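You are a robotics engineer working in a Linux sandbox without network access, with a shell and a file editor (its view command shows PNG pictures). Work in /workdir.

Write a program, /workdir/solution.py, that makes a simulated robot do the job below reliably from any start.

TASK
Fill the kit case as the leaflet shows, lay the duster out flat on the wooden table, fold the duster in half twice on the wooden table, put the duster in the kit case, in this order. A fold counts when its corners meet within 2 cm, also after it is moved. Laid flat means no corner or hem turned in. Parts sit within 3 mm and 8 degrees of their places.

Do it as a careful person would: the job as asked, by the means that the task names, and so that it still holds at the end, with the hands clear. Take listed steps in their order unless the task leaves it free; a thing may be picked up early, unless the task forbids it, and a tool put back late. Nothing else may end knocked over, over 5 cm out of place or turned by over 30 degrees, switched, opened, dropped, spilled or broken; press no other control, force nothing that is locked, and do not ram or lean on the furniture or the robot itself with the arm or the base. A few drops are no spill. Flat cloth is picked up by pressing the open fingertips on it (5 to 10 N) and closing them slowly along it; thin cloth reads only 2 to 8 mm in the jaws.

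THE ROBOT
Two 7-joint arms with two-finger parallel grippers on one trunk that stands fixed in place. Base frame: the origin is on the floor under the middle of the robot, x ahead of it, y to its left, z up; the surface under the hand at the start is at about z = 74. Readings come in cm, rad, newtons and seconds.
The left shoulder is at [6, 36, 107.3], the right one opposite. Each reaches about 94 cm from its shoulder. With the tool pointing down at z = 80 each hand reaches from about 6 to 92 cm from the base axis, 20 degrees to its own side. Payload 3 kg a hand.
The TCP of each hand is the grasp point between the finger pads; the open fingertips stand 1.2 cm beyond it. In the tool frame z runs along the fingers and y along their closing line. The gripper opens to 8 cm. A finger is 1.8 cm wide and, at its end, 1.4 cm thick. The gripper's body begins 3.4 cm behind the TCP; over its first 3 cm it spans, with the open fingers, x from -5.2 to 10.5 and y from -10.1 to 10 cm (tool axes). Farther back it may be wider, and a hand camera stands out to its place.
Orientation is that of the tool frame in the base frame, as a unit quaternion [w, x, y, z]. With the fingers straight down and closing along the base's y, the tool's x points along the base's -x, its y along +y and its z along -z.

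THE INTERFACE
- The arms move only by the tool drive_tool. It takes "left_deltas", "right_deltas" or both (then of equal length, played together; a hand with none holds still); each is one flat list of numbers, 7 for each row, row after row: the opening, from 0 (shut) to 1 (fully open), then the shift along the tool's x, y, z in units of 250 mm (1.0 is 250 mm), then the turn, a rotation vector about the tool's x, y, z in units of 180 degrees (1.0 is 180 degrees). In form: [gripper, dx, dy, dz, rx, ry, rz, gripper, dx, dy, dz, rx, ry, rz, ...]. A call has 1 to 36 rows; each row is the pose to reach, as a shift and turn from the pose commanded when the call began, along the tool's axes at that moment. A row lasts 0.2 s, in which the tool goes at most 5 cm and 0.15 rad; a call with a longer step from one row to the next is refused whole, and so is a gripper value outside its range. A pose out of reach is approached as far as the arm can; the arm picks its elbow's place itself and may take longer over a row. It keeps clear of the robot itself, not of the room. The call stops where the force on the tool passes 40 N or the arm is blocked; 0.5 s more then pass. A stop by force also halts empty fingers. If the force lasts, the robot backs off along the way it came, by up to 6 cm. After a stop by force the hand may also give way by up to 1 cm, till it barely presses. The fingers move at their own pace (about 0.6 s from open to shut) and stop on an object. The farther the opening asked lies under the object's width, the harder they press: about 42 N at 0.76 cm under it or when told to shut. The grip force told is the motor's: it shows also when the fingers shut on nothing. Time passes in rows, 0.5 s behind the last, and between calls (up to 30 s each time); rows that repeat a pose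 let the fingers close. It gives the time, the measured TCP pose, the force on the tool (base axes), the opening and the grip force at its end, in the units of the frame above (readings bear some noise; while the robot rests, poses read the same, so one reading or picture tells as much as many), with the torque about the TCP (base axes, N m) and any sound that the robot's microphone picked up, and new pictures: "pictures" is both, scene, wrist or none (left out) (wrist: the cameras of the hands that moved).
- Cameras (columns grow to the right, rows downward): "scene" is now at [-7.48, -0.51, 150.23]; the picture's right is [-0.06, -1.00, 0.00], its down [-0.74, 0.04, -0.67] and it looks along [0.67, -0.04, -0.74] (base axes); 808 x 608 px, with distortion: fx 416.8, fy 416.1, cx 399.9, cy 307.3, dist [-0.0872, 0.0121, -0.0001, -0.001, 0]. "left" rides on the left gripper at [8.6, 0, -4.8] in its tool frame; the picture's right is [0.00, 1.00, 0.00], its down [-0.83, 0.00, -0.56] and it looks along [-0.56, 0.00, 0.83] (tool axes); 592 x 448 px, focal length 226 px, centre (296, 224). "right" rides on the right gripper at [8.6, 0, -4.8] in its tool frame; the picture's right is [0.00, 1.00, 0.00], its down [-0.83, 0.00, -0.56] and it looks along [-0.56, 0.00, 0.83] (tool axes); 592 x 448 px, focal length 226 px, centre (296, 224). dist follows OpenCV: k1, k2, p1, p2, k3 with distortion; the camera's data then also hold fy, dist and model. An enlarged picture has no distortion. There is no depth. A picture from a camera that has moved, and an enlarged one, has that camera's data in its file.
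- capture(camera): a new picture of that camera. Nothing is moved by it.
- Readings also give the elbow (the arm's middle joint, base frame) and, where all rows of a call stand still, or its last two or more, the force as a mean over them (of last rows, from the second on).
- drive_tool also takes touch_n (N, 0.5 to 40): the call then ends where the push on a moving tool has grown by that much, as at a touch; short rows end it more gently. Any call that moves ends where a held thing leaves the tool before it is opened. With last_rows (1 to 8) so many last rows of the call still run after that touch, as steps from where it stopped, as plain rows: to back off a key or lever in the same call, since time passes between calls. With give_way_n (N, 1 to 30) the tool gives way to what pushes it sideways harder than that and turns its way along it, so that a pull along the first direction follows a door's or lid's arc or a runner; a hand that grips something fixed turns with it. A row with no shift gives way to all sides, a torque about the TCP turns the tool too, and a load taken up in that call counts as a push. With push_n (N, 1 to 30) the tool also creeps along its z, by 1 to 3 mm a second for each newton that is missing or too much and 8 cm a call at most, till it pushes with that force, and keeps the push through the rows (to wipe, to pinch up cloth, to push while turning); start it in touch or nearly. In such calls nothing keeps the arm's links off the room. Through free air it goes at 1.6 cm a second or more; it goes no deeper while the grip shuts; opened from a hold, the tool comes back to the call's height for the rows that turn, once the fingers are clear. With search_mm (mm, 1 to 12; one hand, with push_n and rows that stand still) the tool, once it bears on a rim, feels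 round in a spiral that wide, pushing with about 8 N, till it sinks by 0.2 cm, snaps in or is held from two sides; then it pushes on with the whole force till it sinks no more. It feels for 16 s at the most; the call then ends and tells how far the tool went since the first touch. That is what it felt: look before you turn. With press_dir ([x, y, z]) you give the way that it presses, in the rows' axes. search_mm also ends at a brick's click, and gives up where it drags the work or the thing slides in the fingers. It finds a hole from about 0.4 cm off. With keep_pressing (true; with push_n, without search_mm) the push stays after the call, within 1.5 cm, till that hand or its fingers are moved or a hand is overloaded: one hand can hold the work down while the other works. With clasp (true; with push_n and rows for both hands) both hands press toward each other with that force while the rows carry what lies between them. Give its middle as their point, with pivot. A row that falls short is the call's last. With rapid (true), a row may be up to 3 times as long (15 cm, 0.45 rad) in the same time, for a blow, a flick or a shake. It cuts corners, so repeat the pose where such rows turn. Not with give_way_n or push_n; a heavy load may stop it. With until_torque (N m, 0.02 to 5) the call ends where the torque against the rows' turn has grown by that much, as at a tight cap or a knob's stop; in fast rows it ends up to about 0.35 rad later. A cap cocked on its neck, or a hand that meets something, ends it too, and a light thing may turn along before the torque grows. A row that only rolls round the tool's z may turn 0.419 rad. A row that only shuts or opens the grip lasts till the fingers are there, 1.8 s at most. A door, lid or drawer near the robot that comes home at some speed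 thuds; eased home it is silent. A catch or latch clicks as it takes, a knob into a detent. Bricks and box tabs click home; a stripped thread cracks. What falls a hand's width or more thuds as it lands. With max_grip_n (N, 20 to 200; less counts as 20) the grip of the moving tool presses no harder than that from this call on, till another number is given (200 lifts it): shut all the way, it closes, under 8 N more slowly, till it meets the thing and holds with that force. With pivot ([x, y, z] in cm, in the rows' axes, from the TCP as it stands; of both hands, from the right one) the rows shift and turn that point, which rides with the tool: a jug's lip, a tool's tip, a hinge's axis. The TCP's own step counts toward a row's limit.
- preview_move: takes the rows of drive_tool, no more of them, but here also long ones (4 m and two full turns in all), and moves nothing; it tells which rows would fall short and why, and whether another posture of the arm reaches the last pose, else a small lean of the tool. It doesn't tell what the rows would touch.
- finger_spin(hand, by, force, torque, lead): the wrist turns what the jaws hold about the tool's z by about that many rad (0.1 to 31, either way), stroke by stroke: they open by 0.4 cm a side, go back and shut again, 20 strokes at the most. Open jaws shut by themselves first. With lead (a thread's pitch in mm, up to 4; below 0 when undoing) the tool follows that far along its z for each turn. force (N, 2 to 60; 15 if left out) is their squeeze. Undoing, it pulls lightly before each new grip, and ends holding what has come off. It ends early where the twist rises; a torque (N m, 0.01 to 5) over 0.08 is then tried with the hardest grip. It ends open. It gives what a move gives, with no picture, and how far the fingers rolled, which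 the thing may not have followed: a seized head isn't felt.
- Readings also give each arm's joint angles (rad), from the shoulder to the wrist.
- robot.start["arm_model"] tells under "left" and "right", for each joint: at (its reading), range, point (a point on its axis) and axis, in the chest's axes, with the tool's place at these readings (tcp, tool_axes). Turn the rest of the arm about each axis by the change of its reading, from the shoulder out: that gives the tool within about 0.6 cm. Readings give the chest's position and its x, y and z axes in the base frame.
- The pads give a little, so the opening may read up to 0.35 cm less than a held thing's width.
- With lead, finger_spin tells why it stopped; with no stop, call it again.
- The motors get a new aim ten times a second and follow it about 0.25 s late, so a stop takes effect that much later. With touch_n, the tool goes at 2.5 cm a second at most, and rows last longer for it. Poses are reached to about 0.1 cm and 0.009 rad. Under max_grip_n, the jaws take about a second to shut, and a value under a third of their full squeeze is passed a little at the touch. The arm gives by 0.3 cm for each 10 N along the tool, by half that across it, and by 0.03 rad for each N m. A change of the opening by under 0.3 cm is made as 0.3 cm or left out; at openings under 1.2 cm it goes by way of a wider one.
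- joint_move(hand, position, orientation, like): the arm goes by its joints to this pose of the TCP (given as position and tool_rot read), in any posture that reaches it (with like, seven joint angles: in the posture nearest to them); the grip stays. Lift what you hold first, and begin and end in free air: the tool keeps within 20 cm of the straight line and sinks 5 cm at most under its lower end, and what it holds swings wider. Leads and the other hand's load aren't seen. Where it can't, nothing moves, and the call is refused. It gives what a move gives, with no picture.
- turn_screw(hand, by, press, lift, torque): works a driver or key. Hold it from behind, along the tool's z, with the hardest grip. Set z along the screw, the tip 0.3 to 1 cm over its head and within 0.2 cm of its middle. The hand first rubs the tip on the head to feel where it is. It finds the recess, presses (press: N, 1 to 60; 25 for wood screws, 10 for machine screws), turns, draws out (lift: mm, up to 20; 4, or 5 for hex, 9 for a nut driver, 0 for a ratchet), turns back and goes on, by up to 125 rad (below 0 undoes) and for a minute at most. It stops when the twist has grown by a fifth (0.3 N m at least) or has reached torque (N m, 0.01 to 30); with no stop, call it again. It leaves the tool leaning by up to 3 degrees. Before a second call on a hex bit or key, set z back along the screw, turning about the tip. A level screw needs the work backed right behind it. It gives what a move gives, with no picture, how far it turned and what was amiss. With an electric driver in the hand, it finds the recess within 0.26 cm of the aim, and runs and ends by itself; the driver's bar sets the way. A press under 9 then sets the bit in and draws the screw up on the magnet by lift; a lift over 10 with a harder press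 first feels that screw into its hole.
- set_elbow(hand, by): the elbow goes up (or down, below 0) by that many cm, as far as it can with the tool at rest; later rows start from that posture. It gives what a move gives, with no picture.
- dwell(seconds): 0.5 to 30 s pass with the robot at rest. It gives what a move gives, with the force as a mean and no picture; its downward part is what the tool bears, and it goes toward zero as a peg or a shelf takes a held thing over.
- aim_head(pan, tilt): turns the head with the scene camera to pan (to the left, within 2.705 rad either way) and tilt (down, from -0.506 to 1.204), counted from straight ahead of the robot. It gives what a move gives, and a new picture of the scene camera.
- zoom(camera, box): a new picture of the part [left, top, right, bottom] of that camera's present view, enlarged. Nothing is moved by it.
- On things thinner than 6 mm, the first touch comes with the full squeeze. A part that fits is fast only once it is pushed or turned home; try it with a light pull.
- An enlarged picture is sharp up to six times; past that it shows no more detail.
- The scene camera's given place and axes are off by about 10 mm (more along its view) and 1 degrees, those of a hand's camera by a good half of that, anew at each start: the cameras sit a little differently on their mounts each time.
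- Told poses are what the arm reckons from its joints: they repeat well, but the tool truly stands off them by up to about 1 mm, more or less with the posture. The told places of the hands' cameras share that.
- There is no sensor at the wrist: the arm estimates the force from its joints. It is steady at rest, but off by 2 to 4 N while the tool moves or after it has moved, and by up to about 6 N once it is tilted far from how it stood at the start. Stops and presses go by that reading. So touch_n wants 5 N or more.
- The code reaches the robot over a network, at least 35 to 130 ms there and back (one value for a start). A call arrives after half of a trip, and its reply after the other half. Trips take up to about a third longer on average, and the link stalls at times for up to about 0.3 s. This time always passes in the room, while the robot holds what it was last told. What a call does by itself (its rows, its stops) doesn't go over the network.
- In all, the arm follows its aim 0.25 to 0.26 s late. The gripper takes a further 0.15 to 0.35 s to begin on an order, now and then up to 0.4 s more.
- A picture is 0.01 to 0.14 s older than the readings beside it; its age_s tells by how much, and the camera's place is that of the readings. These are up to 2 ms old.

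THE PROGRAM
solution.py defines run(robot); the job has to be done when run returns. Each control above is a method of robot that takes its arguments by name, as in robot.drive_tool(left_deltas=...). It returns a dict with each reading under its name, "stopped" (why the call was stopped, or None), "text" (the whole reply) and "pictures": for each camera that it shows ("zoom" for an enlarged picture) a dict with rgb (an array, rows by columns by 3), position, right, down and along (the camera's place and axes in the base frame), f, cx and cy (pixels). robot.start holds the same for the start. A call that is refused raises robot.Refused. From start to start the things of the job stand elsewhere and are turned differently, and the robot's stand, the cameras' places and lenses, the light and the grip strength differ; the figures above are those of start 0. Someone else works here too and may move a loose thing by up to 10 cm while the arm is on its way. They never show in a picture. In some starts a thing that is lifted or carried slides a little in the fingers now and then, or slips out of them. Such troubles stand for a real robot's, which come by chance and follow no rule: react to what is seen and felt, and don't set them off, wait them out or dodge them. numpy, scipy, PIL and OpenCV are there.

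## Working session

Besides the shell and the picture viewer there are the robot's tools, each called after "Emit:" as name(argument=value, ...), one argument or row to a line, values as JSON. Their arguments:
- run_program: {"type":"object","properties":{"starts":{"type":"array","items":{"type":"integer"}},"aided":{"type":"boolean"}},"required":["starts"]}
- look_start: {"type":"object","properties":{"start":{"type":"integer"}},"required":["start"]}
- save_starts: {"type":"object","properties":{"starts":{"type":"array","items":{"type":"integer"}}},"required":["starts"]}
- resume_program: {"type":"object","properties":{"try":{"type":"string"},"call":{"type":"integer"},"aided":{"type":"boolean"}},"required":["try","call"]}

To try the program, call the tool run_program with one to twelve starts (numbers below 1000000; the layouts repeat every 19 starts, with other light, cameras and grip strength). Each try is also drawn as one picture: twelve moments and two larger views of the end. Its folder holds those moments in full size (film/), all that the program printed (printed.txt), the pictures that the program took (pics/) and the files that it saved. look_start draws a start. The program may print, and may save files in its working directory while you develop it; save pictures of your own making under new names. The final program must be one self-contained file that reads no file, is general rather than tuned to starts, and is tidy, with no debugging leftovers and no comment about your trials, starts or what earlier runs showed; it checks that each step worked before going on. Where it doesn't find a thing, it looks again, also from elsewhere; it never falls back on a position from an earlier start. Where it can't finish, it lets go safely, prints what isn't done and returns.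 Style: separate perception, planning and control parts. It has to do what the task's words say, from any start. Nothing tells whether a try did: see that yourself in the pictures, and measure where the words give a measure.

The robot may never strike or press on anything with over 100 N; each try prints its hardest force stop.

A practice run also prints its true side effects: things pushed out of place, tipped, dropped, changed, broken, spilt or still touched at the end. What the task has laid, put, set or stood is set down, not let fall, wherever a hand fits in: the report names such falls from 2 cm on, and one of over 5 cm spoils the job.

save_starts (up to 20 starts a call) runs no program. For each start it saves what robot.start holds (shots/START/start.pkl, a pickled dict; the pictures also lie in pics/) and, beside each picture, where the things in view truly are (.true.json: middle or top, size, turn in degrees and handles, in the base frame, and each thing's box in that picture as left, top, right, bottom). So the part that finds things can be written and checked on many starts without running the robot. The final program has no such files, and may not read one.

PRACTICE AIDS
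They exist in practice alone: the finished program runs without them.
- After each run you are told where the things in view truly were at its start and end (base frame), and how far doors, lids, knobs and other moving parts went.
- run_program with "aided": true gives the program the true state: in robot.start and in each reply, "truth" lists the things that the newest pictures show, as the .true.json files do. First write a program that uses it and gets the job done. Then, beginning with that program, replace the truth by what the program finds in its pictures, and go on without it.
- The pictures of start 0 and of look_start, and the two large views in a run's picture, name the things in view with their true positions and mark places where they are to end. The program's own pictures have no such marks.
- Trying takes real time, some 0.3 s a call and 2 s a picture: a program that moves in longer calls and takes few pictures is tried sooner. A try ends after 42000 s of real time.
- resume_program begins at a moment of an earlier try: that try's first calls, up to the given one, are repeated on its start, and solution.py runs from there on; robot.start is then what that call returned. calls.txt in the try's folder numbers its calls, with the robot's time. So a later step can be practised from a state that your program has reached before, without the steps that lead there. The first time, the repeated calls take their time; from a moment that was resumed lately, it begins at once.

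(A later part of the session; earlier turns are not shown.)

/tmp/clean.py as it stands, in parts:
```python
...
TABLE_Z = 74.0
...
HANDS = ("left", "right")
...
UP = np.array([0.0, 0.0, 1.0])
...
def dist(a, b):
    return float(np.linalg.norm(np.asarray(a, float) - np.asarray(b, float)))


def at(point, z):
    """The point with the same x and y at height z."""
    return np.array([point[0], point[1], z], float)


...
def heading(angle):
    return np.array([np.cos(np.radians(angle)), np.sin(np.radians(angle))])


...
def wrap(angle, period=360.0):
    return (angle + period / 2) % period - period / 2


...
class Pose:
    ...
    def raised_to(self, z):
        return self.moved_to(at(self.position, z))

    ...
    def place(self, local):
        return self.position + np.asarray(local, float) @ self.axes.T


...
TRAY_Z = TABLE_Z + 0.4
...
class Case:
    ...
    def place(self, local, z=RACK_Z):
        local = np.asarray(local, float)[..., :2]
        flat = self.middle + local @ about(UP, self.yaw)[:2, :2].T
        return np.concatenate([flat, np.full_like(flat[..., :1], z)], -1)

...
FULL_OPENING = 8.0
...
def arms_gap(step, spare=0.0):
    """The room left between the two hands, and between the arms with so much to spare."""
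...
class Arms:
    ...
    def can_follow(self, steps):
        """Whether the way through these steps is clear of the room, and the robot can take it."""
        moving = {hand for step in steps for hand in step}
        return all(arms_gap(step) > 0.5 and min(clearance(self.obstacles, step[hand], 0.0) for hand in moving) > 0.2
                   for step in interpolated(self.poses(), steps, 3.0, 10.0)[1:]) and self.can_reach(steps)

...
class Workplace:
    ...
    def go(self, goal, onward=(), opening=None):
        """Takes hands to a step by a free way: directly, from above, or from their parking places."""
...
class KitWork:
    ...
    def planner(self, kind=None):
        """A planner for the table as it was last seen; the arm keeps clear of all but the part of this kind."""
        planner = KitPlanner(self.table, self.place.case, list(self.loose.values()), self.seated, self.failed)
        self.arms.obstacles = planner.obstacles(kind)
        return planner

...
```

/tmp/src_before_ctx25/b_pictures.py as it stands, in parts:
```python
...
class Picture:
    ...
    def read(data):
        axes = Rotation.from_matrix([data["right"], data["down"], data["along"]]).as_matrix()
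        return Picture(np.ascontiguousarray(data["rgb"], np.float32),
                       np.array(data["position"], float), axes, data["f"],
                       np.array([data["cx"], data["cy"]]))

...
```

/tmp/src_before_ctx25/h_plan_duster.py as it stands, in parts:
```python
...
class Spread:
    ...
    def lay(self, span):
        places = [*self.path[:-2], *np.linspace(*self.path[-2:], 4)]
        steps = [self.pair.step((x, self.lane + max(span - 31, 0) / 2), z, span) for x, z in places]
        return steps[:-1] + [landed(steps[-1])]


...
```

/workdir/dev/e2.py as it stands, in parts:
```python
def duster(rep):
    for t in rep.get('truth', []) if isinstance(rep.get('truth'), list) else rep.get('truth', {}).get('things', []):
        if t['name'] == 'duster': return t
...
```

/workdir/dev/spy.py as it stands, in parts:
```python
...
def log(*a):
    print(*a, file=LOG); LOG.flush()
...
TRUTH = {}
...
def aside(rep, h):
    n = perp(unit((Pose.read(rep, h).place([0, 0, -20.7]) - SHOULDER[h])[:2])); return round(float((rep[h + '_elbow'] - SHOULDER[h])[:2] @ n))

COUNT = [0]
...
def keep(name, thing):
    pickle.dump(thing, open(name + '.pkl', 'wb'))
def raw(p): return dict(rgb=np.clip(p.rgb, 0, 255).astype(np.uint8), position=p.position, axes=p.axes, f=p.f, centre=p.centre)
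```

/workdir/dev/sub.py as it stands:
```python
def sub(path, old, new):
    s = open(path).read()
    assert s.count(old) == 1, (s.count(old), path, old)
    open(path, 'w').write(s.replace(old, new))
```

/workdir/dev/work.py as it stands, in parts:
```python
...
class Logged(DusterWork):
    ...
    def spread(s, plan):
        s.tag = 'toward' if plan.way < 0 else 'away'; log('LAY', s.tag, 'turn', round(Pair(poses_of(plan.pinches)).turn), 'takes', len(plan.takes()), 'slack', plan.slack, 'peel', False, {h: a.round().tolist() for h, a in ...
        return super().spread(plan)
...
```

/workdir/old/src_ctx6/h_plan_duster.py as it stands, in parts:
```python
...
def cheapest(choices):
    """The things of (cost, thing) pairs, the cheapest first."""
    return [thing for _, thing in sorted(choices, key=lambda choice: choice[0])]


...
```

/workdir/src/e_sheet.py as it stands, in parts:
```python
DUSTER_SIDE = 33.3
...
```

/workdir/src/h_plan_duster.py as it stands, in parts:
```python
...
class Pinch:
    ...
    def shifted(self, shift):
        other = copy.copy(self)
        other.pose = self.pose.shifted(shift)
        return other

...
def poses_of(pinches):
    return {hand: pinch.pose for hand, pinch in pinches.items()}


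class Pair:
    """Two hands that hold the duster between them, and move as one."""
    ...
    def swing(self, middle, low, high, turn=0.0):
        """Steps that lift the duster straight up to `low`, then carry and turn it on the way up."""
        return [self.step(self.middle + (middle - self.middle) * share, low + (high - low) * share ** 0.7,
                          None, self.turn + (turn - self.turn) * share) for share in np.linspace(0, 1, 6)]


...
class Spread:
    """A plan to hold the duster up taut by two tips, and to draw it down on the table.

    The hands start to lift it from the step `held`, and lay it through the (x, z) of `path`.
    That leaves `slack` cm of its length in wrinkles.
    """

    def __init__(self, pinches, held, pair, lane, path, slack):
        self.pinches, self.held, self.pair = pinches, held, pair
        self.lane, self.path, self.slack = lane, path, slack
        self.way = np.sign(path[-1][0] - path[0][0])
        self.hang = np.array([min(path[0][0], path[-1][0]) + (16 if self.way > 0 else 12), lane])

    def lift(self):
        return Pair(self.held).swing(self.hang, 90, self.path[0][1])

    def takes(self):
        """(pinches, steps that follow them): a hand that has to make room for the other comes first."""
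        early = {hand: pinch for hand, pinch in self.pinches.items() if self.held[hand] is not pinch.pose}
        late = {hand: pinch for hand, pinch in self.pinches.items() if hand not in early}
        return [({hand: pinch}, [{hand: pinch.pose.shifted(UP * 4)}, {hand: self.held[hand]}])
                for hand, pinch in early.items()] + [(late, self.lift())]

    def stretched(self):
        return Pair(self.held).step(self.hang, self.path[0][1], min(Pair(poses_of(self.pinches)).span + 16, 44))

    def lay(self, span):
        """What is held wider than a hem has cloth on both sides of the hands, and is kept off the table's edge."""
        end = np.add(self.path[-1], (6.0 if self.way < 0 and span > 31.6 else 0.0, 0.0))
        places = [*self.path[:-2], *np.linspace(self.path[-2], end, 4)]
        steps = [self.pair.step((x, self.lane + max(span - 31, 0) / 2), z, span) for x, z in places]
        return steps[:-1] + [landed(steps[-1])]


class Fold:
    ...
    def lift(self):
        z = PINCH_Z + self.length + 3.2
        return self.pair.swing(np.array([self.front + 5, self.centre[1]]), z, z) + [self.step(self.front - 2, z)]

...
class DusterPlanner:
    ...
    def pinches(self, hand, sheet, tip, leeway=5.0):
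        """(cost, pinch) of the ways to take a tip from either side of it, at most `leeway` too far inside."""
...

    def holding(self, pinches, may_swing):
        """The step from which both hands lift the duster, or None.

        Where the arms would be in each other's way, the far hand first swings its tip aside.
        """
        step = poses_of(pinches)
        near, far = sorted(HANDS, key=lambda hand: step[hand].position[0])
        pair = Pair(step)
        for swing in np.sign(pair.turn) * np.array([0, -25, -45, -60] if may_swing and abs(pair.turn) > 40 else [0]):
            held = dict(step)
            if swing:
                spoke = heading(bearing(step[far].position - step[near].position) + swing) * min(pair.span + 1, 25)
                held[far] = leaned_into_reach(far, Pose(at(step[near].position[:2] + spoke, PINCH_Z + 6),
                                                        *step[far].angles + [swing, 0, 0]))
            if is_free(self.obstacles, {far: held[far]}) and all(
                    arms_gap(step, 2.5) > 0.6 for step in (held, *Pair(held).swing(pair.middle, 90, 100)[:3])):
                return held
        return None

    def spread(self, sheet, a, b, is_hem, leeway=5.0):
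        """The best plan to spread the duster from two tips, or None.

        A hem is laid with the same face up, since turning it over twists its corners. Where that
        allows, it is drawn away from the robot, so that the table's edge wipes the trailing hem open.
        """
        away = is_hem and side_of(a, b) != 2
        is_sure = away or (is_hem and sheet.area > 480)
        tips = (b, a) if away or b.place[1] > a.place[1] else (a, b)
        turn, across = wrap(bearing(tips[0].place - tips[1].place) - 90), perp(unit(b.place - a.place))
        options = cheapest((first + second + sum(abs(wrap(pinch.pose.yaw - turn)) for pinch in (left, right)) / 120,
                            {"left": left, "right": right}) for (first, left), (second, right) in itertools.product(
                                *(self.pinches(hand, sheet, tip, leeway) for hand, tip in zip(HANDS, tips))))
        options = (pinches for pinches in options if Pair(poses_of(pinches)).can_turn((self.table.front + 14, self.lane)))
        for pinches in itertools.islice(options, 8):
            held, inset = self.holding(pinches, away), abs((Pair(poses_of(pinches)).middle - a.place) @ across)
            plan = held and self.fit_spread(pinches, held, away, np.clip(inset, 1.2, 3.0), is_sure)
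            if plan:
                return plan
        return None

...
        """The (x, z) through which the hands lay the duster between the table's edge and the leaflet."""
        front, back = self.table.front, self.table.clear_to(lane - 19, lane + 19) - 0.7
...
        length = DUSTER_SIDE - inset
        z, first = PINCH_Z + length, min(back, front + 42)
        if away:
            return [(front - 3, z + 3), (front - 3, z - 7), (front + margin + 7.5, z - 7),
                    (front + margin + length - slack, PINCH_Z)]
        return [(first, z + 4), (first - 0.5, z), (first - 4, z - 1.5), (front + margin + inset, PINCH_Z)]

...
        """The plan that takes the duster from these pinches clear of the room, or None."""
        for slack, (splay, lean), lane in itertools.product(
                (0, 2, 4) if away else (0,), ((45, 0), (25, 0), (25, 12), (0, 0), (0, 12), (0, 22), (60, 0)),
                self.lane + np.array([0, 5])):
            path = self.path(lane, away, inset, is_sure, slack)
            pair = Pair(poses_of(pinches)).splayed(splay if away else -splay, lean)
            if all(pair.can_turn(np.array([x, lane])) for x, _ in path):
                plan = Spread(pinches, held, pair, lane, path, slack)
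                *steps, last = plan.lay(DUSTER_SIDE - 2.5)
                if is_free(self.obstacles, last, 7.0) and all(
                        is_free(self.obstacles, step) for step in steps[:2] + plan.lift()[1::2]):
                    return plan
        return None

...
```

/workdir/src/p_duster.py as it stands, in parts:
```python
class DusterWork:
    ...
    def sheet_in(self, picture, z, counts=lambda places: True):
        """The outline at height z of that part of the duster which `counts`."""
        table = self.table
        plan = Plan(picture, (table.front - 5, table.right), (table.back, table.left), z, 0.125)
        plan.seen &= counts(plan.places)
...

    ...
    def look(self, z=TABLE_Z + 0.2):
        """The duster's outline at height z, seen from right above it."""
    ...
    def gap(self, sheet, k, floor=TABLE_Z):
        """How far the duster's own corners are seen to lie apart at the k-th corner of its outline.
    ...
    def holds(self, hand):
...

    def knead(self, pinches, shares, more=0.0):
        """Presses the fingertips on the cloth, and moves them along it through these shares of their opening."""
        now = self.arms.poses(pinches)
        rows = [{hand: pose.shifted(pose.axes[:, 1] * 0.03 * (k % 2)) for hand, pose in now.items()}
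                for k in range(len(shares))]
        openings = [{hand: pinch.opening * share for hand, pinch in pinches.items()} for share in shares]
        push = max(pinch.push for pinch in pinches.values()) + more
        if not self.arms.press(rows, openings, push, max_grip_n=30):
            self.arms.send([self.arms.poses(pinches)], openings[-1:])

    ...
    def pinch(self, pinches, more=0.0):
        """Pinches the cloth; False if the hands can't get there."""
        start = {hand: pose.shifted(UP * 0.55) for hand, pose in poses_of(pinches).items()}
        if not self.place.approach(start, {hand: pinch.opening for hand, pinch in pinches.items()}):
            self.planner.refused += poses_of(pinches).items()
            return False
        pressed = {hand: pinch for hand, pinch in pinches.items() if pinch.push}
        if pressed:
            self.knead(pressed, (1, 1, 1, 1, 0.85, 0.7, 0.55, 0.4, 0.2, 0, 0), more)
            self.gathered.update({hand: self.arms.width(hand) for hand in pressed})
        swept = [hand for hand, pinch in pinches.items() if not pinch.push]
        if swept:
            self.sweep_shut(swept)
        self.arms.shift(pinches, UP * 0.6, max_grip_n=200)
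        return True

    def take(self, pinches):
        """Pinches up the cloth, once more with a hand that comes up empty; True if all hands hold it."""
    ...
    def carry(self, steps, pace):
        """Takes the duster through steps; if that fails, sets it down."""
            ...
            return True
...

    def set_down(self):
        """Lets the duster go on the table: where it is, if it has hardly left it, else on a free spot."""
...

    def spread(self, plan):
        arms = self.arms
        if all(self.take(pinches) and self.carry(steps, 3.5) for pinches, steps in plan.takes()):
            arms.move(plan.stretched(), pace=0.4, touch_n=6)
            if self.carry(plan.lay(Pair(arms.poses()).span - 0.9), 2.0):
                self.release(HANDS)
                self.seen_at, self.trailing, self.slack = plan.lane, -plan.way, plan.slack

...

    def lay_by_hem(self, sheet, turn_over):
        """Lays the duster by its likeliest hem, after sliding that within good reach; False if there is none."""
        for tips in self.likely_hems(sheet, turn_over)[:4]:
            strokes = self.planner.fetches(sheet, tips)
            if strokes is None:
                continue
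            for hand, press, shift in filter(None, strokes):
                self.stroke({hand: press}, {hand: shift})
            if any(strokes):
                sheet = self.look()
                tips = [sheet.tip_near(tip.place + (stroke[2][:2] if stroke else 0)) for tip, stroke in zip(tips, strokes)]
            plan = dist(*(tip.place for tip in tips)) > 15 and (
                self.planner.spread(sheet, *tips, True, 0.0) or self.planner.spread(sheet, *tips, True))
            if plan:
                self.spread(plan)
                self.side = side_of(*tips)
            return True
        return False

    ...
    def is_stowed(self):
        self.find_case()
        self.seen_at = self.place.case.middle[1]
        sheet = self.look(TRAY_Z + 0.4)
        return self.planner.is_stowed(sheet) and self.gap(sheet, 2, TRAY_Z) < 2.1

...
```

```bash
cd /workdir; cp -r src /tmp/src_086; cat > /tmp/e4.py <<'EOF'
exec(open('dev/sub.py').read())
P, H = 'src/p_duster.py', 'src/h_plan_duster.py'
sub(H, '''    The hands start to lift it from the step `held`, and lay it through the (x, z) of `path`.
    That leaves `slack` cm of its length in wrinkles.
    """

    def __init__(self, pinches, held, pair, lane, path, slack):
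        self.pinches, self.held, self.pair = pinches, held, pair
''', '''    The hands can lift it from any of the steps `holds`, and lay it through the (x, z) of `path`.
    That leaves `slack` cm of its length in wrinkles.
    """

    def __init__(self, pinches, holds, pair, lane, path, slack):
        self.pinches, self.holds, self.held, self.pair = pinches, holds, holds[0], pair
        self.near, self.far = sorted(HANDS, key=lambda hand: pinches[hand].pose.position[0])
        self.in_turn = self.held[self.far] is not pinches[self.far].pose
''')
s = open(H).read(); a, b = s.index('    def takes(self):'), s.index('    def stretched(self):'); open(H, 'w').write(s[:a] + s[b:])
sub(H, """        \"\"\"What is held wider than a hem has cloth on both sides of the hands, and is kept off the table's edge.\"\"\"
        end = np.add(self.path[-1], (6.0 if self.way < 0 and span > 31.6 else 0.0, 0.0))
        places = [*self.path[:-2], *np.linspace(self.path[-2], end, 4)]
""", """        places = [*self.path[:-2], *np.linspace(*self.path[-2:], 4)]
""")
sub(H, '''    def holding(self, pinches, may_swing):
        """The step from which both hands lift the duster, or None.

        Where the arms would be in each other's way, the far hand first swings its tip aside.
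        """
''', '''    def holds(self, pinches, may_swing):
        """The steps from which both hands can lift the duster.

        Where the arms would be in each other's way, the far hand first swings its tip aside, by more and more.
        """
''')
sub(H, """                    arms_gap(step, 2.5) > 0.6 for step in (held, *Pair(held).swing(pair.middle, 90, 100)[:3])):
                return held
        return None
""", """                    arms_gap(step, 2.5) > 0.6 for step in (held, *Pair(held).swing(pair.middle, 90, 100)[:3])):
                yield held
""")
sub(H, "        is_sure = away or (is_hem and sheet.area > 480)\n", "        margin = 1.7 if away or (is_hem and sheet.area > 480) else 7.0 if is_hem else 9.0\n")
sub(H, """            held, inset = self.holding(pinches, away), abs((Pair(poses_of(pinches)).middle - a.place) @ across)
            plan = held and self.fit_spread(pinches, held, away, np.clip(inset, 1.2, 3.0), is_sure)
""", """            holds, inset = list(self.holds(pinches, away)), abs((Pair(poses_of(pinches)).middle - a.place) @ across)
            plan = holds and self.fit_spread(pinches, holds, away, np.clip(inset, 1.2, 3.0), margin)
""")
sub(H, '''        allows, it is drawn away from the robot, so that the table's edge wipes the trailing hem open.
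''', '''        allows, it is drawn away from the robot, so that the table's edge wipes the trailing hem open.
        What may not be a hem has cloth on both sides of the hands, and is kept farther from that edge.
''')
sub(H, "def path(self, lane, away, inset, is_sure, slack):", "def path(self, lane, away, inset, margin, slack):")
sub(H, "margin = np.clip(back - front - DUSTER_SIDE - 0.5, 1.7, 3.5) if is_sure else 9.0", "margin = max(min(back - front - DUSTER_SIDE - 0.5, 3.5), margin)")
sub(H, "def fit_spread(self, pinches, held, away, inset, is_sure):", "def fit_spread(self, pinches, holds, away, inset, margin):")
sub(H, "self.path(lane, away, inset, is_sure, slack)", "self.path(lane, away, inset, margin, slack)")
sub(H, "Spread(pinches, held, pair, lane, path, slack)", "Spread(pinches, holds, pair, lane, path, slack)")
sub(P, '''    def spread(self, plan):
        arms = self.arms
        if all(self.take(pinches) and self.carry(steps, 3.5) for pinches, steps in plan.takes()):
''', '''    def seek_tip(self, hand, expected):
        """The pinch for a tip that may have moved from the expected one; None if the hand can't get there."""
        pose = expected.pose
        site, view = pose.position[:2], pose.shifted(at(heading(pose.yaw) * -3, 0)).raised_to(87)
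        if not self.place.go({hand: view}, opening=FULL_OPENING):
            return None
        sheet = self.sheet_in(self.eyes.look(hand), TABLE_Z + 0.2,
                              lambda places: np.linalg.norm(places - site, axis=-1) < 18)
        tips = sheet.found and cheapest((dist(tip.place, site) + tip.angle / 10, tip)
                                        for tip in sheet.tips if dist(tip.place, site) < 13)
        choices = self.planner.pinches(hand, sheet, tips[0], 2.5) if tips else [(0, expected)]
        for pinch in cheapest((cost + abs(wrap(pinch.pose.yaw - pose.yaw)) / 25, pinch) for cost, pinch in choices
                              if abs(wrap(pinch.pose.yaw - pose.yaw)) < 90):
            if self.arms.can_follow([{hand: pinch.pose.raised_to(84)}, {hand: pinch.pose.shifted(UP * 0.55)}]):
                return pinch
        return None

    def take_in_turn(self, plan):
        """Takes the far tip, swings it aside till the other hand has room, and takes the near tip."""
        far, near, first = plan.far, plan.near, plan.pinches[plan.far]
        if not (self.take({far: first}) and self.carry([{far: first.pose.shifted(UP * 4)}], 3.5)):
            return False
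        for held in plan.holds:
            if not self.carry([{far: held[far]}], 3.5):
                return False
            second = self.seek_tip(near, plan.pinches[near])
            if second:
                plan.held = {**held, near: second.pose}
                return self.take({near: second})
        self.set_down()
        return False

    def spread(self, plan):
        arms = self.arms
        if (self.take_in_turn(plan) if plan.in_turn else self.take(plan.pinches)) and self.carry(plan.lift(), 3.5):
''')
sub(P, "push = max(pinch.push for pinch in pinches.values()) + more", "push = max(6.0, *(pinch.push for pinch in pinches.values())) + more")
sub(P, "for hand, pinch in pinches.items() if pinch.push}", "for hand, pinch in pinches.items() if pinch.push or more}")
sub(P, "swept = [hand for hand, pinch in pinches.items() if not pinch.push]", "swept = [hand for hand in pinches if hand not in pressed]")
sub(P, '''"""Pinches the cloth; False if the hands can't get there."""''', '''"""Pinches the cloth, with so much `more` pressure; False if the hands can't get there."""''')
sub(P, "self.gap(sheet, 2, TRAY_Z) < 2.1", "self.gap(sheet, 2, TRAY_Z) < 2.3")
W = 'dev/work.py'
sub(W, "'takes', len(plan.takes())", "'takes', 1 + plan.in_turn")
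sub(W, "    def lay_by_hem(", """    def seek_tip(s, hand, expected):
        s.pictures = []; p = super().seek_tip(hand, expected)
        log('SEEK', hand, len(s.pictures), expected.pose.position[:2].round(1), p and ((p.pose.position - expected.pose.position)[:2].round(1), round(wrap(p.pose.yaw - expected.pose.yaw)), p.push))
        if s.pictures: keep(f'seek{COUNT[0]:02d}', dict(picture=raw(s.pictures[-1]), truth=TRUTH.get('duster'), expected=expected.pose.position, got=p and p.pose.position))
        return p
    def lay_by_hem(""")
EOF
python3 /tmp/e4.py; sed -n '/^class Spread/,/^class Fold/p;/    def holds(self, pinches/,/    def fetch(/p' src/h_plan_duster.py; sed -n 1,60p src/b_pictures.py
```

```text
class Spread:
    """A plan to hold the duster up taut by two tips, and to draw it down on the table.

    The hands can lift it from any of the steps `holds`, and lay it through the (x, z) of `path`.
    That leaves `slack` cm of its length in wrinkles.
    """

    def __init__(self, pinches, holds, pair, lane, path, slack):
        self.pinches, self.holds, self.held, self.pair = pinches, holds, holds[0], pair
        self.near, self.far = sorted(HANDS, key=lambda hand: pinches[hand].pose.position[0])
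        self.in_turn = self.held[self.far] is not pinches[self.far].pose
        self.lane, self.path, self.slack = lane, path, slack
        self.way = np.sign(path[-1][0] - path[0][0])
        self.hang = np.array([min(path[0][0], path[-1][0]) + (16 if self.way > 0 else 12), lane])

    def lift(self):
        return Pair(self.held).swing(self.hang, 90, self.path[0][1])

    def stretched(self):
        return Pair(self.held).step(self.hang, self.path[0][1], min(Pair(poses_of(self.pinches)).span + 16, 44))

    def lay(self, span):
        places = [*self.path[:-2], *np.linspace(*self.path[-2:], 4)]
        steps = [self.pair.step((x, self.lane + max(span - 31, 0) / 2), z, span) for x, z in places]
        return steps[:-1] + [landed(steps[-1])]


class Fold:
    def holds(self, pinches, may_swing):
        """The steps from which both hands can lift the duster.

        Where the arms would be in each other's way, the far hand first swings its tip aside, by more and more.
        """
        step = poses_of(pinches)
        near, far = sorted(HANDS, key=lambda hand: step[hand].position[0])
        pair = Pair(step)
        for swing in np.sign(pair.turn) * np.array([0, -25, -45, -60] if may_swing and abs(pair.turn) > 40 else [0]):
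            held = dict(step)
            if swing:
                spoke = heading(bearing(step[far].position - step[near].position) + swing) * min(pair.span + 1, 25)
                held[far] = leaned_into_reach(far, Pose(at(step[near].position[:2] + spoke, PINCH_Z + 6),
                                                        *step[far].angles + [swing, 0, 0]))
            if is_free(self.obstacles, {far: held[far]}) and all(
                    arms_gap(step, 2.5) > 0.6 for step in (held, *Pair(held).swing(pair.middle, 90, 100)[:3])):
                yield held

    def spread(self, sheet, a, b, is_hem, leeway=5.0):
        """The best plan to spread the duster from two tips, or None.

        A hem is laid with the same face up, since turning it over twists its corners. Where that
        allows, it is drawn away from the robot, so that the table's edge wipes the trailing hem open.
        What may not be a hem has cloth on both sides of the hands, and is kept farther from that edge.
        """
        away = is_hem and side_of(a, b) != 2
        margin = 1.7 if away or (is_hem and sheet.area > 480) else 7.0 if is_hem else 9.0
        tips = (b, a) if away or b.place[1] > a.place[1] else (a, b)
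        turn, across = wrap(bearing(tips[0].place - tips[1].place) - 90), perp(unit(b.place - a.place))
        options = cheapest((first + second + sum(abs(wrap(pinch.pose.yaw - turn)) for pinch in (left, right)) / 120,
                            {"left": left, "right": right}) for (first, left), (second, right) in itertools.product(
                                *(self.pinches(hand, sheet, tip, leeway) for hand, tip in zip(HANDS, tips))))
        options = (pinches for pinches in options if Pair(poses_of(pinches)).can_turn((self.table.front + 14, self.lane)))
        for pinches in itertools.islice(options, 8):
            holds, inset = list(self.holds(pinches, away)), abs((Pair(poses_of(pinches)).middle - a.place) @ across)
            plan = holds and self.fit_spread(pinches, holds, away, np.clip(inset, 1.2, 3.0), margin)
            if plan:
                return plan
        return None

    def path(self, lane, away, inset, margin, slack):
        """The (x, z) through which the hands lay the duster between the table's edge and the leaflet."""
        front, back = self.table.front, self.table.clear_to(lane - 19, lane + 19) - 0.7
        margin = max(min(back - front - DUSTER_SIDE - 0.5, 3.5), margin)
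        length = DUSTER_SIDE - inset
        z, first = PINCH_Z + length, min(back, front + 42)
        if away:
            return [(front - 3, z + 3), (front - 3, z - 7), (front + margin + 7.5, z - 7),
                    (front + margin + length - slack, PINCH_Z)]
        return [(first, z + 4), (first - 0.5, z), (first - 4, z - 1.5), (front + margin + inset, PINCH_Z)]

    def fit_spread(self, pinches, holds, away, inset, margin):
        """The plan that takes the duster from these pinches clear of the room, or None."""
        for slack, (splay, lean), lane in itertools.product(
                (0, 2, 4) if away else (0,), ((45, 0), (25, 0), (25, 12), (0, 0), (0, 12), (0, 22), (60, 0)),
                self.lane + np.array([0, 5])):
            path = self.path(lane, away, inset, margin, slack)
            pair = Pair(poses_of(pinches)).splayed(splay if away else -splay, lean)
            if all(pair.can_turn(np.array([x, lane])) for x, _ in path):
                plan = Spread(pinches, holds, pair, lane, path, slack)
                *steps, last = plan.lay(DUSTER_SIDE - 2.5)
                if is_free(self.obstacles, last, 7.0) and all(
                        is_free(self.obstacles, step) for step in steps[:2] + plan.lift()[1::2]):
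                    return plan
        return None

    def fetch(self, tip, length):


# =====================================================================================
# Perception
# =====================================================================================

class Picture:
    """A picture free of distortion, with the place and axes of its camera."""

    def __init__(self, rgb, position, axes, f, centre):
        self.rgb, self.position, self.axes, self.f, self.centre = rgb, position, axes, f, centre

    @staticmethod
    def read(data):
        axes = Rotation.from_matrix([data["right"], data["down"], data["along"]]).as_matrix()
        return Picture(np.ascontiguousarray(data["rgb"], np.float32),
                       np.array(data["position"], float), axes, data["f"],
                       np.array([data["cx"], data["cy"]]))

    def remounted(self, mount):
        """The same picture from a camera shifted (cm) and turned (rad) along its own axes."""
        return Picture(self.rgb, self.position + mount[:3] @ self.axes,
                       Rotation.from_rotvec(mount[3:6]).as_matrix() @ self.axes,
                       self.f, self.centre)

    def tinted(self, gains):
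        return Picture(self.rgb * np.float32(gains), self.position, self.axes, self.f, self.centre)

    def above_fingers(self):
        """The part of a hand's whole picture that its fingers leave free."""
        return Picture(self.rgb[:int(0.645 * len(self.rgb))], self.position, self.axes, self.f, self.centre)

    def painted(self, things, colour):
        """The picture with convex things, given by points, painted over."""
        rgb = self.rgb.copy()
        for points in things:
            cv2.fillConvexPoly(rgb, cv2.convexHull(np.int32(self.project(points))), colour.tolist())
        return Picture(rgb, self.position, self.axes, self.f, self.centre)

    @property
    def size(self):
        return np.array(self.rgb.shape[1::-1])

    def project(self, points):
        seen = (np.asarray(points, float) - self.position) @ self.axes.T
        return self.f * seen[..., :2] / np.maximum(seen[..., 2:], 1e-2) + self.centre

    def rays(self, pixels):
        flat = (np.asarray(pixels, float) - self.centre) / self.f
        return np.concatenate([flat, np.ones_like(flat[..., :1])], -1) @ self.axes

    def on_level(self, pixels, z):
        rays = self.rays(pixels)
        return self.position + rays * (z - self.position[2]) / np.minimum(rays[..., 2:], -1e-6)

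    def shows(self, pixels, margin=1.0):
        return np.all((pixels > margin) & (pixels < self.size - margin), axis=-1)

    def sample(self, pixels, image=None):
        where = np.float32(pixels - 0.5)
```

```bash
cd /workdir; sed -i 's/np.array(\[0, -25, -45, -60\] if may_swing/np.array([0, -25, -45, -60, -75] if may_swing/' src/h_plan_duster.py; python3 dev/f1.py 086 | cut -c1-200; grep -h -n "force on the tool passed" runs/086_start{281,283,279,277,282,284,273}/log.txt | cut -c1-215
```

```text
086_267 0.5 l: in  1.5> 1.5 off -0.0 side 33.2 pitch   0 Fz  5 w 0.24 err  0.0  0.1   | r: in  1.0> 1.1 off -0.0 side 33.6 pitch   0 Fz  7 w 0.24 err  0.4  0.1  
086_269 0.5 l: in  1.3> 1.4 off -0.3 side 33.4 pitch   0 Fz  8 w 0.27 err -2.0 -1.4 * | r: in  1.6> 1.6 off -0.2 side 33.1 pitch   0 Fz  9 w 0.23 err -0.1 -1.3  
086_271 0.4 l: in  1.5> 1.6 off  0.3 side 33.6 pitch   8 Fz  7 w 0.30 err -1.3 -0.6 * | r: in  1.3> 1.4 off  0.1 side 33.3 pitch   8 Fz  8 w 0.22 err  2.8 -0.7 *
086_271 0.3 l: in  1.6> 1.6 off  0.6 side 32.3 pitch   7 Fz  7 w 0.22 err -0.1 -0.1   | r: in  1.4> 1.4 off  0.1 side 33.4 pitch   8 Fz  8 w 0.22 err -0.1 -0.5  
086_271 0.6 l: in  0.8> 0.8 off  0.8 side 32.5 pitch   0 Fz  3 w 0.22 err -0.1  0.0   | r: in  1.3> 1.4 off -0.2 side 33.2 pitch   0 Fz  7 w 0.22 err -0.8 -0.6  
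086_272 0.4 l: in  1.4> 1.4 off -0.2 side 33.5 pitch   0 Fz  5 w 0.31 err -0.2  1.5 * | r: in  1.3> 1.4 off -0.2 side 33.0 pitch   0 Fz  7 w 0.31 err -2.1  1.4 *
086_272 0.5 l: in  1.0> 1.0 off -0.1 side 33.6 pitch   0 Fz  6 w 0.27 err  0.1 -0.6   | r: in  1.6> 1.6 off -0.1 side 33.5 pitch   0 Fz  8 w 0.31 err  0.3 -0.5  
086_272 0.4 l: in  1.6> 1.6 off -0.2 side 33.4 pitch   0 Fz  8 w 0.31 err  0.2  0.0   | r: in  1.1> 1.2 off -0.4 side 33.3 pitch   0 Fz  7 w 0.27 err -0.3 -0.6  
086_start272 odd 3
086_273 0.2 l: in  1.6> 1.6 off -0.0 side 33.4 pitch   0 Fz  6 w 0.26 err -0.1  0.4   | r: in  1.3> 1.4 off  0.1 side 33.6 pitch   0 Fz  8 w 0.26 err -0.1  0.0  
086_273 0.4 l: in  1.6> 1.7 off -0.0 side 33.5 pitch   0 Fz  8 w 0.26 err  0.1  0.1   | r: in  1.4> 1.5 off -0.1 side 33.0 pitch   0 Fz  7 w 0.26 err -0.3 -0.3  
086_273 0.5 l: in  1.5> 1.5 off -0.1 side 33.2 pitch   0 Fz  6 w 0.26 err  0.1  1.3   | r: in  1.2> 1.3 off  0.1 side 33.5 pitch   0 Fz  7 w 0.26 err  0.2  0.4  
086_275 0.3 l: in  1.5> 1.6 off -0.4 side 33.5 pitch   0 Fz  5 w 0.25 err  0.0  0.5   | r: in  1.3> 1.3 off  0.0 side 32.9 pitch   0 Fz  7 w 0.31 err -0.1  0.0  
086_275 0.4 l: in  1.8> 1.8 off  0.1 side 33.0 pitch   0 Fz  6 w 0.28 err  0.1 -0.2   | r: in  1.3> 1.3 off -0.4 side 33.2 pitch   0 Fz  7 w 0.28 err -0.2 -0.7  
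086_277 0.5 l: in  1.7> 1.8 off  0.1 side 33.2 pitch   0 Fz  7 w 0.25 err -0.1  0.7   | r: in  0.9> 0.9 off -0.0 side 33.4 pitch   0 Fz  6 w 0.25 err  0.2 -0.3  
086_277 0.5 l: in  1.2> 1.3 off  0.6 side 31.3 pitch   0 Fz 10 w 0.25 err -0.1 -0.4   | r: in  1.1> 1.2 off -0.3 side 33.3 pitch   0 Fz  7 w 0.25 err  0.0 -0.5  
086_279 0.5 l: in  1.6> 1.6 off  0.3 side 33.0 pitch   8 Fz  5 w 0.27 err  2.8  0.7 * | r: in  1.1> 1.1 off  0.2 side 33.3 pitch   0 Fz  7 w 0.26 err  0.2  0.7  
086_279 0.4 l: in  1.6> 1.6 off  0.3 side 32.2 pitch   8 Fz  7 w 0.26 err  0.1 -0.2   | r: in  1.5> 1.5 off -0.3 side 33.0 pitch   0 Fz  5 w 0.26 err  0.0 -0.5  
086_279 0.5 l: in  1.8> 1.8 off  0.1 side 33.4 pitch   8 Fz  7 w 0.26 err  0.1 -0.2   | r: in  1.4> 1.4 off -0.2 side 33.3 pitch   8 Fz  8 w 0.26 err -0.3 -0.7  
086_281 0.3 l: in  1.7> 1.7 off  0.1 side 33.4 pitch  14 Fz  5 w 0.32 err  3.2 -3.5 * | r: in  1.3> 1.4 off -0.3 side 33.5 pitch   8 Fz  5 w 0.26 err -0.1 -0.3  
086_start283 odd 4
086_283 0.2 l: in  1.4> 1.4 off  0.1 side 33.5 pitch   8 Fz  8 w 0.29 err  0.3  0.2   | r: in  1.6> 1.6 off  0.0 side 33.1 pitch   8 Fz  7 w 0.29 err  0.2 -0.3  
086_284 0.3 l: in  1.2> 1.2 off -0.0 side 33.3 pitch   0 Fz  7 w 0.28 err  0.0  0.7   | r: in  1.0> 1.0 off  0.7 side 32.3 pitch   0 Fz  7 w 0.32 err -0.4  0.1  
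271:   #304 t=520.7 r10 {'push_n': 6.0, 'press_dir': [-0.0009893990411950077, -0.0006452936978601803, 0.9900677581662632]} l [28.79 20.35 75.54] a=[0 8 0] F=[-2  0  2] w=0.0 e=-2 | r [27.72 -9.19 75.51] a=[-180   -8
512:   #560 t=1010.7 r11 {'push_n': 7.0, 'press_dir': [-0.2071811448995373, -0.0016941939892074626, 0.9783011309943599], 'max_grip_n': 30} r [ 30.43 -13.17  75.38] a=[52 11  0] F=[ 0 -1 -2] w=1.54 e=-5 STOP in row 9
556:   #607 t=1105.4 r13 {'push_n': 6.0, 'press_dir': [0.14057953572366166, 0.0022736510268728995, 0.9900647905157466]} l [28.2  15.48 75.64] a=[-180   -8    0] F=[-1 -1  1] w=0.0 e=5 | r [ 30.22 -10.55  75.63] a=[-
631:   #688 t=1257.7 r13 {'push_n': 6.0, 'press_dir': [0.000988735771061136, -7.120919451702383e-05, 0.9897640331673551]} l [30.52 13.59 75.47] a=[-180   -8    0] F=[-2  1 29] w=0.0 e=5 | r [ 30.12 -13.99  75.52] a=
650:   #709 t=1295.1 r11 {'push_n': 6.0, 'press_dir': [-0.0009937044033309778, 0.003845904112120592, 0.9900528055745845]} l [30.21 13.1  75.51] a=[-180   -8    0] F=[-2 -1  2] w=0.0 e=-3 | r [ 30.83 -15.91  75.5 ] a
703:   #768 t=1391.5 r16 {'push_n': 6.0, 'press_dir': [-0.14163190714273333, -0.00320318683374325, 0.9899073157544281]} l [30.78 16.97 75.59] a=[0 8 0] F=[ 0 -1  1] w=0.0 e=-4 | r [ 33.68 -12.43  75.52] a=[0 8 0] F=
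750:   #820 t=1482.0 r17 {'push_n': 6.0, 'press_dir': [-0.13761340713405662, 0.003054963850487323, 0.9904725233185123]} l [31.22 17.17 75.55] a=[0 8 0] F=[-2  0  1] w=0.0 e=-1 | r [ 34.51 -11.99  75.54] a=[0 8 0] F=
795:   #872 t=1552.8 r10 {'touch_n': 5} l [28.35 16.47 75.44] a=[-29  12   0] F=[-3  0  4] w=7.5 e=2 STOP in row 9 (left hand): the force on the tool passed its limit at 48 N (the readings are from after the 
937:   #1021 t=1853.5 r11 {'push_n': 10.0, 'press_dir': [-0.20914275307281824, -8.605791697816056e-05, 0.9778851166835278], 'max_grip_n': 30} r [ 40.02 -11.42  75.59] a=[23 12  0] F=[ 1 -1  0] w=4.26 e=-7 STOP in ro
1042:   #1129 t=2081.3 r10 {'push_n': 6.0, 'press_dir': [-0.002045855355586379, -7.347533795296871e-05, 0.9899142745790348]} l [29.22 21.39 75.62] a=[0 8 0] F=[-1  0  3] w=0.0 e=-6 | r [28.47 -7.92 75.6 ] a=[180  -8
1043:   #1130 t=2081.9 r3  l [29.24 21.4  75.53] a=[0 8 0] F=[ 0 -1  0] w=0.0 e=-6 | r [28.47 -7.9  75.5 ] a=[180  -8   0] F=[1 0 1] w=0.0 e=13 STOP in row 1 (left hand): the force on the tool passed its limit at 51
1100:   #1195 t=2203.1 r21 {'push_n': 6.0, 'press_dir': [0.1376185841645298, 0.001994472234268529, 0.9904832898000133]} l [27.1   7.06 75.5 ] a=[-180   -8    0] F=[-2  0  0] w=0.0 e=0 STOP in row 11 (left hand): the
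254:   #288 t=527.7 r11 {'push_n': 6.0, 'press_dir': [-0.14066489074156424, 0.002710305769669938, 0.9900417848030167]} l [31.51 15.5  75.62] a=[0 8 0] F=[-1 -1  1] w=0.0 e=3 | r [ 31.74 -14.28  75.61] a=[0 8 0] F=[0
590:   #637 t=1203.8 r10 {'push_n': 6.0, 'press_dir': [-0.1426235753493913, -0.001212841628085886, 0.9897751056686348]} l [31.89 15.83 75.56] a=[0 8 0] F=[ 0 -1  4] w=0.0 e=-3 | r [ 30.08 -13.74  75.73] a=[0 8 0] F=
953:   #1047 t=1897.3 r11 {'push_n': 7.0, 'press_dir': [-0.20541952099304578, 0.001383673453065018, 0.9786730331641731], 'max_grip_n': 30} l [39.86 16.61 75.41] a=[-94  12   0] F=[0 2 2] w=5.05 e=7 STOP in row 6 (le
1229:   #1336 t=2461.0 r11 {'push_n': 6.0, 'press_dir': [-0.14064208704856324, -0.00013362913647797748, 0.990046540172443]} l [32.15 14.89 75.6 ] a=[0 8 0] F=[1 0 2] w=0.0 e=4 | r [ 32.78 -14.08  75.74] a=[0 8 0] F=
602:   #672 t=1138.1 r11 {'push_n': 6.0, 'press_dir': [-0.13959696675282018, 0.003848498146447544, 0.9902009171653403]} l [36.58 17.26 75.47] a=[0 8 0] F=[-1  0  1] w=0.0 e=-4 | r [ 36.14 -12.85  75.47] a=[0 8 0] F=
280:   #322 t=549.0 r11 {'push_n': 10.0, 'press_dir': [0.0, 0.0, 0.9999999999999999], 'max_grip_n': 30} l [46.54  7.86 75.25] a=[-18   0   0] F=[ 2 -2  0] w=0.43 e=1 STOP in row 10 (left hand): the force on the tool
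803:   #921 t=1605.9 r11 {'push_n': 7.0, 'press_dir': [0.099917289046245, 0.0006937956936548462, 0.9898160473254678], 'max_grip_n': 30} l [49.36 32.27 75.4 ] a=[-100  -12    0] F=[1 0 0] w=0.25 e=0 | r [47.43  9.58 
436:   #498 t=880.4 r11 {'push_n': 10.0, 'press_dir': [0.003452697444883923, 0.0020204081224407013, 0.9999919983836731], 'max_grip_n': 30} r [49.7  -4.6  75.27] a=[61  0  0] F=[1 0 0] w=6.41 e=-5 STOP in row 5 (righ
1154:   #1264 t=2297.6 r11 {'push_n': 10.0, 'press_dir': [-0.004765272327711491, -0.0054134453899191935, 0.9999739930561464], 'max_grip_n': 30} r [47.98 -3.36 75.23] a=[30  0  0] F=[ 4  1 -1] w=3.52 e=-9 STOP in row
981:   #1098 t=1899.1 r15 {'push_n': 6.0, 'press_dir': [0.1378912674132577, -0.0018334515267605612, 0.9904348560604308]} l [78.19 11.01 75.5 ] a=[ 0 -8  0] F=[ 1 -3  0] w=0.0 e=-4 | r [ 75.18 -18.39  75.34] a=[-60  
```

```bash
cd /workdir; cat > dev/t_force.py <<'EOF'
import glob,re,sys,numpy as np,collections
A=[];C=collections.defaultdict(list)
for d in sorted(sum((glob.glob(f'runs/{r}_*') for r in sys.argv[1].split(',')),[])):
    for l in open(d+'/log.txt'):
        m=re.search(r'STOP in row (\d+) \((\w+) hand\): the force on the tool passed its limit at (\d+)',l)
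        H={h:(np.array(p.split(),float),np.array(a.split(),float),float(w)) for h,p,a,w in re.findall(r' ([lr]) \[([^\]]*)\] a=\[([^\]]*)\] F=\[[^\]]*\] w=([\d.]+)',l)}
        if "'push_n': 6.0" in l and 'max_grip' not in l:
            for h,(p,a,w) in H.items():
                r=np.hypot(p[0]-6,p[1]-(36 if h=='l' else -36)); C[int(r//3*3),int(round(abs(a[1])/8))*8].append(bool(m) and m[2][0]==h)
        if m and int(m[3])>=50:
            p,a,w=H[m[2][0]]; print(d[5:],l.split()[0],m[3],'N row',m[1],l.split()[2],re.search(r"\{[^,}]*|  ",l[15:])[0],m[2],p,a,w,'r %.0f'%np.hypot(p[0]-6,p[1]-(36 if m[2]=='left' else -36)))
for k in sorted(C):
    if k[0]<45: print(k,sum(C[k]),len(C[k]),end=' | ')
EOF
python3 dev/t_force.py 077,081,085,086
```

```text
077_start192 #285 51 N row 11 r15 {'push_n': 6.0 right [34.29 -9.07 75.62] [ 0. 16.  0.] 0.0 r 39
077_start192 #372 59 N row 9 r15 {'push_n': 6.0 left [34.08 13.82 75.57] [ 0. 16.  0.] 0.0 r 36
077_start192 #603 51 N row 13 r15 {'push_n': 6.0 right [ 35.65 -13.23  75.59] [ 0. 16.  0.] 0.0 r 37
077_start192 #632 51 N row 7 r11 {'push_n': 7.0 right [ 34.52 -14.06  75.56] [46. 12.  0.] 3.95 r 36
077_start195 #276 62 N row 9 r15 {'push_n': 6.0 left [34.17  9.88 75.67] [-180.  -16.    0.] 0.0 r 38
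077_start202 #597 52 N row 14 r15 {'push_n': 6.0 right [ 35.8  -14.83  75.56] [ 0. 16.  0.] 0.0 r 37
077_start207 #409 55 N row 12 r15 {'push_n': 6.0 right [ 28.15 -16.91  75.68] [ 0. 16.  0.] 0.0 r 29
081_start211 #780 56 N row 6 r17 {'push_n': 6.0 right [32.82 -9.89 75.57] [ 0. 16.  0.] 0.0 r 37
081_start211 #797 58 N row 5 r17 {'push_n': 6.0 right [33.03 -9.66 75.67] [ 0. 16.  0.] 0.0 r 38
081_start211 #810 56 N row 6 r16 {'push_n': 6.0 right [34.09 -9.29 75.59] [ 0. 16.  0.] 0.0 r 39
081_start211 #856 68 N row 6 r10 {'push_n': 6.0 right [ 32.93 -12.69  75.55] [ 0. 16.  0.] 0.0 r 36
081_start211 #914 50 N row 11 r11 {'push_n': 9.0 right [ 42.82 -20.48  75.57] [163. -16.  -3.] 0.65 r 40
081_start217 #573 50 N row 7 r12 {'push_n': 6.0 left [36.3  20.25 75.61] [ 0. 16.  0.] 0.0 r 34
081_start217 #590 62 N row 6 r11 {'push_n': 6.0 left [36.48 20.45 75.63] [ 0. 16.  0.] 0.0 r 34
081_start222 #289 52 N row 9 r12 {'push_n': 6.0 left [36.52 20.4  75.7 ] [ 0. 16.  0.] 0.0 r 34
081_start222 #352 59 N row 5 r11 {'push_n': 6.0 right [ 37.37 -16.32  75.72] [ 0. 16.  0.] 0.0 r 37
081_start224 #419 53 N row 6 r12 {'push_n': 6.0 left [31.52 20.52 75.63] [ 0. 16.  0.] 0.0 r 30
081_start224 #542 52 N row 7 r12 {'push_n': 6.0 left [30.88 12.96 75.67] [-180.  -16.    0.] 0.0 r 34
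081_start224 #609 65 N row 5 r15 {'push_n': 6.0 left [32.73 20.05 75.59] [ 0. 16.  0.] 0.0 r 31
081_start224 #686 63 N row 6 r12 {'push_n': 6.0 left [31.06 19.86 75.63] [ 0. 16.  0.] 0.0 r 30
081_start224 #705 63 N row 6 r13 {'push_n': 6.0 left [30.93 19.48 75.64] [ 0. 16.  0.] 0.0 r 30
081_start226 #259 56 N row 6 r12 {'push_n': 6.0 right [ 31.   -14.2   75.72] [ 0. 16.  0.] 0.0 r 33
081_start226 #368 68 N row 6 r12 {'push_n': 6.0 left [31.68 14.91 75.64] [ 0. 16.  0.] 0.0 r 33
081_start226 #385 74 N row 5 r12 {'push_n': 6.0 left [31.39 14.6  75.7 ] [180. -16.   0.] 0.0 r 33
081_start226 #428 57 N row 9 r11 {'push_n': 6.0 left [29.26 13.98 75.65] [180. -16.   0.] 0.0 r 32
081_start226 #452 59 N row 5 r10 {'push_n': 6.0 right [ 31.51 -16.21  75.66] [ 0. 16.  0.] 0.0 r 32
081_start226 #489 60 N row 5 r10 {'push_n': 6.0 right [ 29.57 -15.65  75.7 ] [ 0. 16.  0.] 0.0 r 31
085_start249 #278 51 N row 8 r12 {'push_n': 6.0 left [31.48 11.62 75.52] [-180.   -8.    0.] 0.0 r 35
085_start249 #303 56 N row 8 r16 {'push_n': 6.0 left [32.94 10.99 75.49] [-180.   -8.    0.] 0.0 r 37
085_start251 #424 55 N row 6 r10 {'push_n': 6.0 right [ 34.31 -10.28  75.51] [0. 8. 0.] 0.0 r 38
085_start251 #501 51 N row 6 r10 {'push_n': 6.0 right [31.18 -9.4  75.51] [180.  -8.   0.] 0.0 r 37
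085_start251 #968 57 N row 6 r12 {'push_n': 6.0 right [ 34.39 -15.19  75.62] [0. 8. 0.] 0.0 r 35
085_start251 #985 57 N row 6 r11 {'push_n': 6.0 right [ 34.68 -14.95  75.63] [0. 8. 0.] 0.0 r 36
085_start251 #1428 51 N row 7 r16 {'push_n': 6.0 right [33.83 -9.02 75.5 ] [0. 8. 0.] 0.0 r 39
085_start257 #823 64 N row 6 r12 {'push_n': 6.0 left [40.21 17.98 75.45] [0. 8. 0.] 0.0 r 39
085_start257 #840 58 N row 6 r12 {'push_n': 6.0 left [40.27 17.76 75.58] [0. 8. 0.] 0.0 r 39
085_start257 #1347 57 N row 5 r12 {'push_n': 6.0 left [38.96 20.22 75.49] [0. 8. 0.] 0.0 r 37
085_start257 #1364 54 N row 7 r11 {'push_n': 6.0 left [39.54 19.9  75.49] [0. 8. 0.] 0.0 r 37
085_start257 #1403 72 N row 6 r10 {'push_n': 6.0 left [39.35 21.15 75.51] [0. 8. 0.] 0.0 r 37
085_start259 #635 52 N row 1 r3    right [ 32.8  -14.37  75.47] [0. 8. 0.] 0.0 r 34
085_start259 #833 54 N row 6 r10 {'push_n': 6.0 left [34.36 15.86 75.58] [0. 8. 0.] 0.0 r 35
085_start259 #1049 52 N row 7 r10 {'push_n': 6.0 left [33.72 13.24 75.48] [0. 8. 0.] 0.0 r 36
085_start259 #1156 54 N row 9 r10 {'push_n': 6.0 left [32.07 14.2  75.51] [0. 8. 0.] 0.0 r 34
085_start260 #220 51 N row 9 r16 {'push_n': 6.0 left [31.84 12.93 75.47] [-180.   -8.    0.] 0.0 r 35
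085_start262 #525 50 N row 10 r16 {'push_n': 6.0 left [28.69 14.54 75.49] [-180.   -8.    0.] 0.0 r 31
085_start262 #638 60 N row 7 r12 {'push_n': 6.0 left [30.75 19.3  75.48] [0. 8. 0.] 0.0 r 30
085_start262 #669 50 N row 5 r11 {'push_n': 7.0 left [43.09 19.87 75.53] [-88.  14.   0.] 4.56 r 40
085_start262 #1102 55 N row 6 r11 {'push_n': 6.0 left [28.8  19.19 75.58] [0. 8. 0.] 0.0 r 28
085_start264 #745 54 N row 8 r11 {'push_n': 6.0 left [31.56 15.8  75.52] [0. 8. 0.] 0.0 r 33
085_start264 #758 54 N row 6 r11 {'push_n': 6.0 left [31.58 15.43 75.52] [0. 8. 0.] 0.0 r 33
086_start279 #672 59 N row 5 r11 {'push_n': 6.0 right [ 36.14 -12.85  75.47] [0. 8. 0.] 0.0 r 38
086_start281 #304 71 N row 5 r10 {'push_n': 6.0 left [28.79 20.35 75.54] [0. 8. 0.] 0.0 r 28
086_start281 #607 53 N row 5 r13 {'push_n': 6.0 right [ 30.22 -10.55  75.63] [-180.   -8.    0.] 0.0 r 35
086_start281 #688 55 N row 7 r13 {'push_n': 6.0 right [ 30.12 -13.99  75.52] [0. 8. 0.] 0.0 r 33
086_start281 #709 57 N row 5 r11 {'push_n': 6.0 right [ 30.83 -15.91  75.5 ] [0. 8. 0.] 0.0 r 32
086_start281 #820 65 N row 7 r17 {'push_n': 6.0 right [ 34.51 -11.99  75.54] [0. 8. 0.] 0.0 r 37
086_start281 #1021 63 N row 5 r11 {'push_n': 10.0 right [ 40.02 -11.42  75.59] [23. 12.  0.] 4.26 r 42
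086_start281 #1129 79 N row 5 r10 {'push_n': 6.0 right [28.47 -7.92 75.6 ] [180.  -8.   0.] 0.0 r 36
086_start281 #1130 51 N row 1 r3    left [29.24 21.4  75.53] [0. 8. 0.] 0.0 r 27
086_start281 #1195 51 N row 11 r21 {'push_n': 6.0 left [27.1   7.06 75.5 ] [-180.   -8.    0.] 0.0 r 36
086_start283 #288 58 N row 6 r11 {'push_n': 6.0 left [31.51 15.5  75.62] [0. 8. 0.] 0.0 r 33
086_start283 #637 70 N row 6 r10 {'push_n': 6.0 left [31.89 15.83 75.56] [0. 8. 0.] 0.0 r 33
086_start283 #1047 53 N row 6 r11 {'push_n': 7.0 left [39.86 16.61 75.41] [-94.  12.   0.] 5.05 r 39
086_start283 #1336 53 N row 6 r11 {'push_n': 6.0 left [32.15 14.89 75.6 ] [0. 8. 0.] 0.0 r 34
(24, 16) 1 1 | (27, 8) 3 16 | (27, 16) 4 8 | (30, 8) 8 38 | (30, 16) 5 29 | (33, 8) 12 116 | (33, 16) 14 50 | (36, 8) 16 82 | (36, 16) 8 19 | (39, 8) 1 90 | (39, 16) 1 2 | (42, 8) 0 78 | 
```

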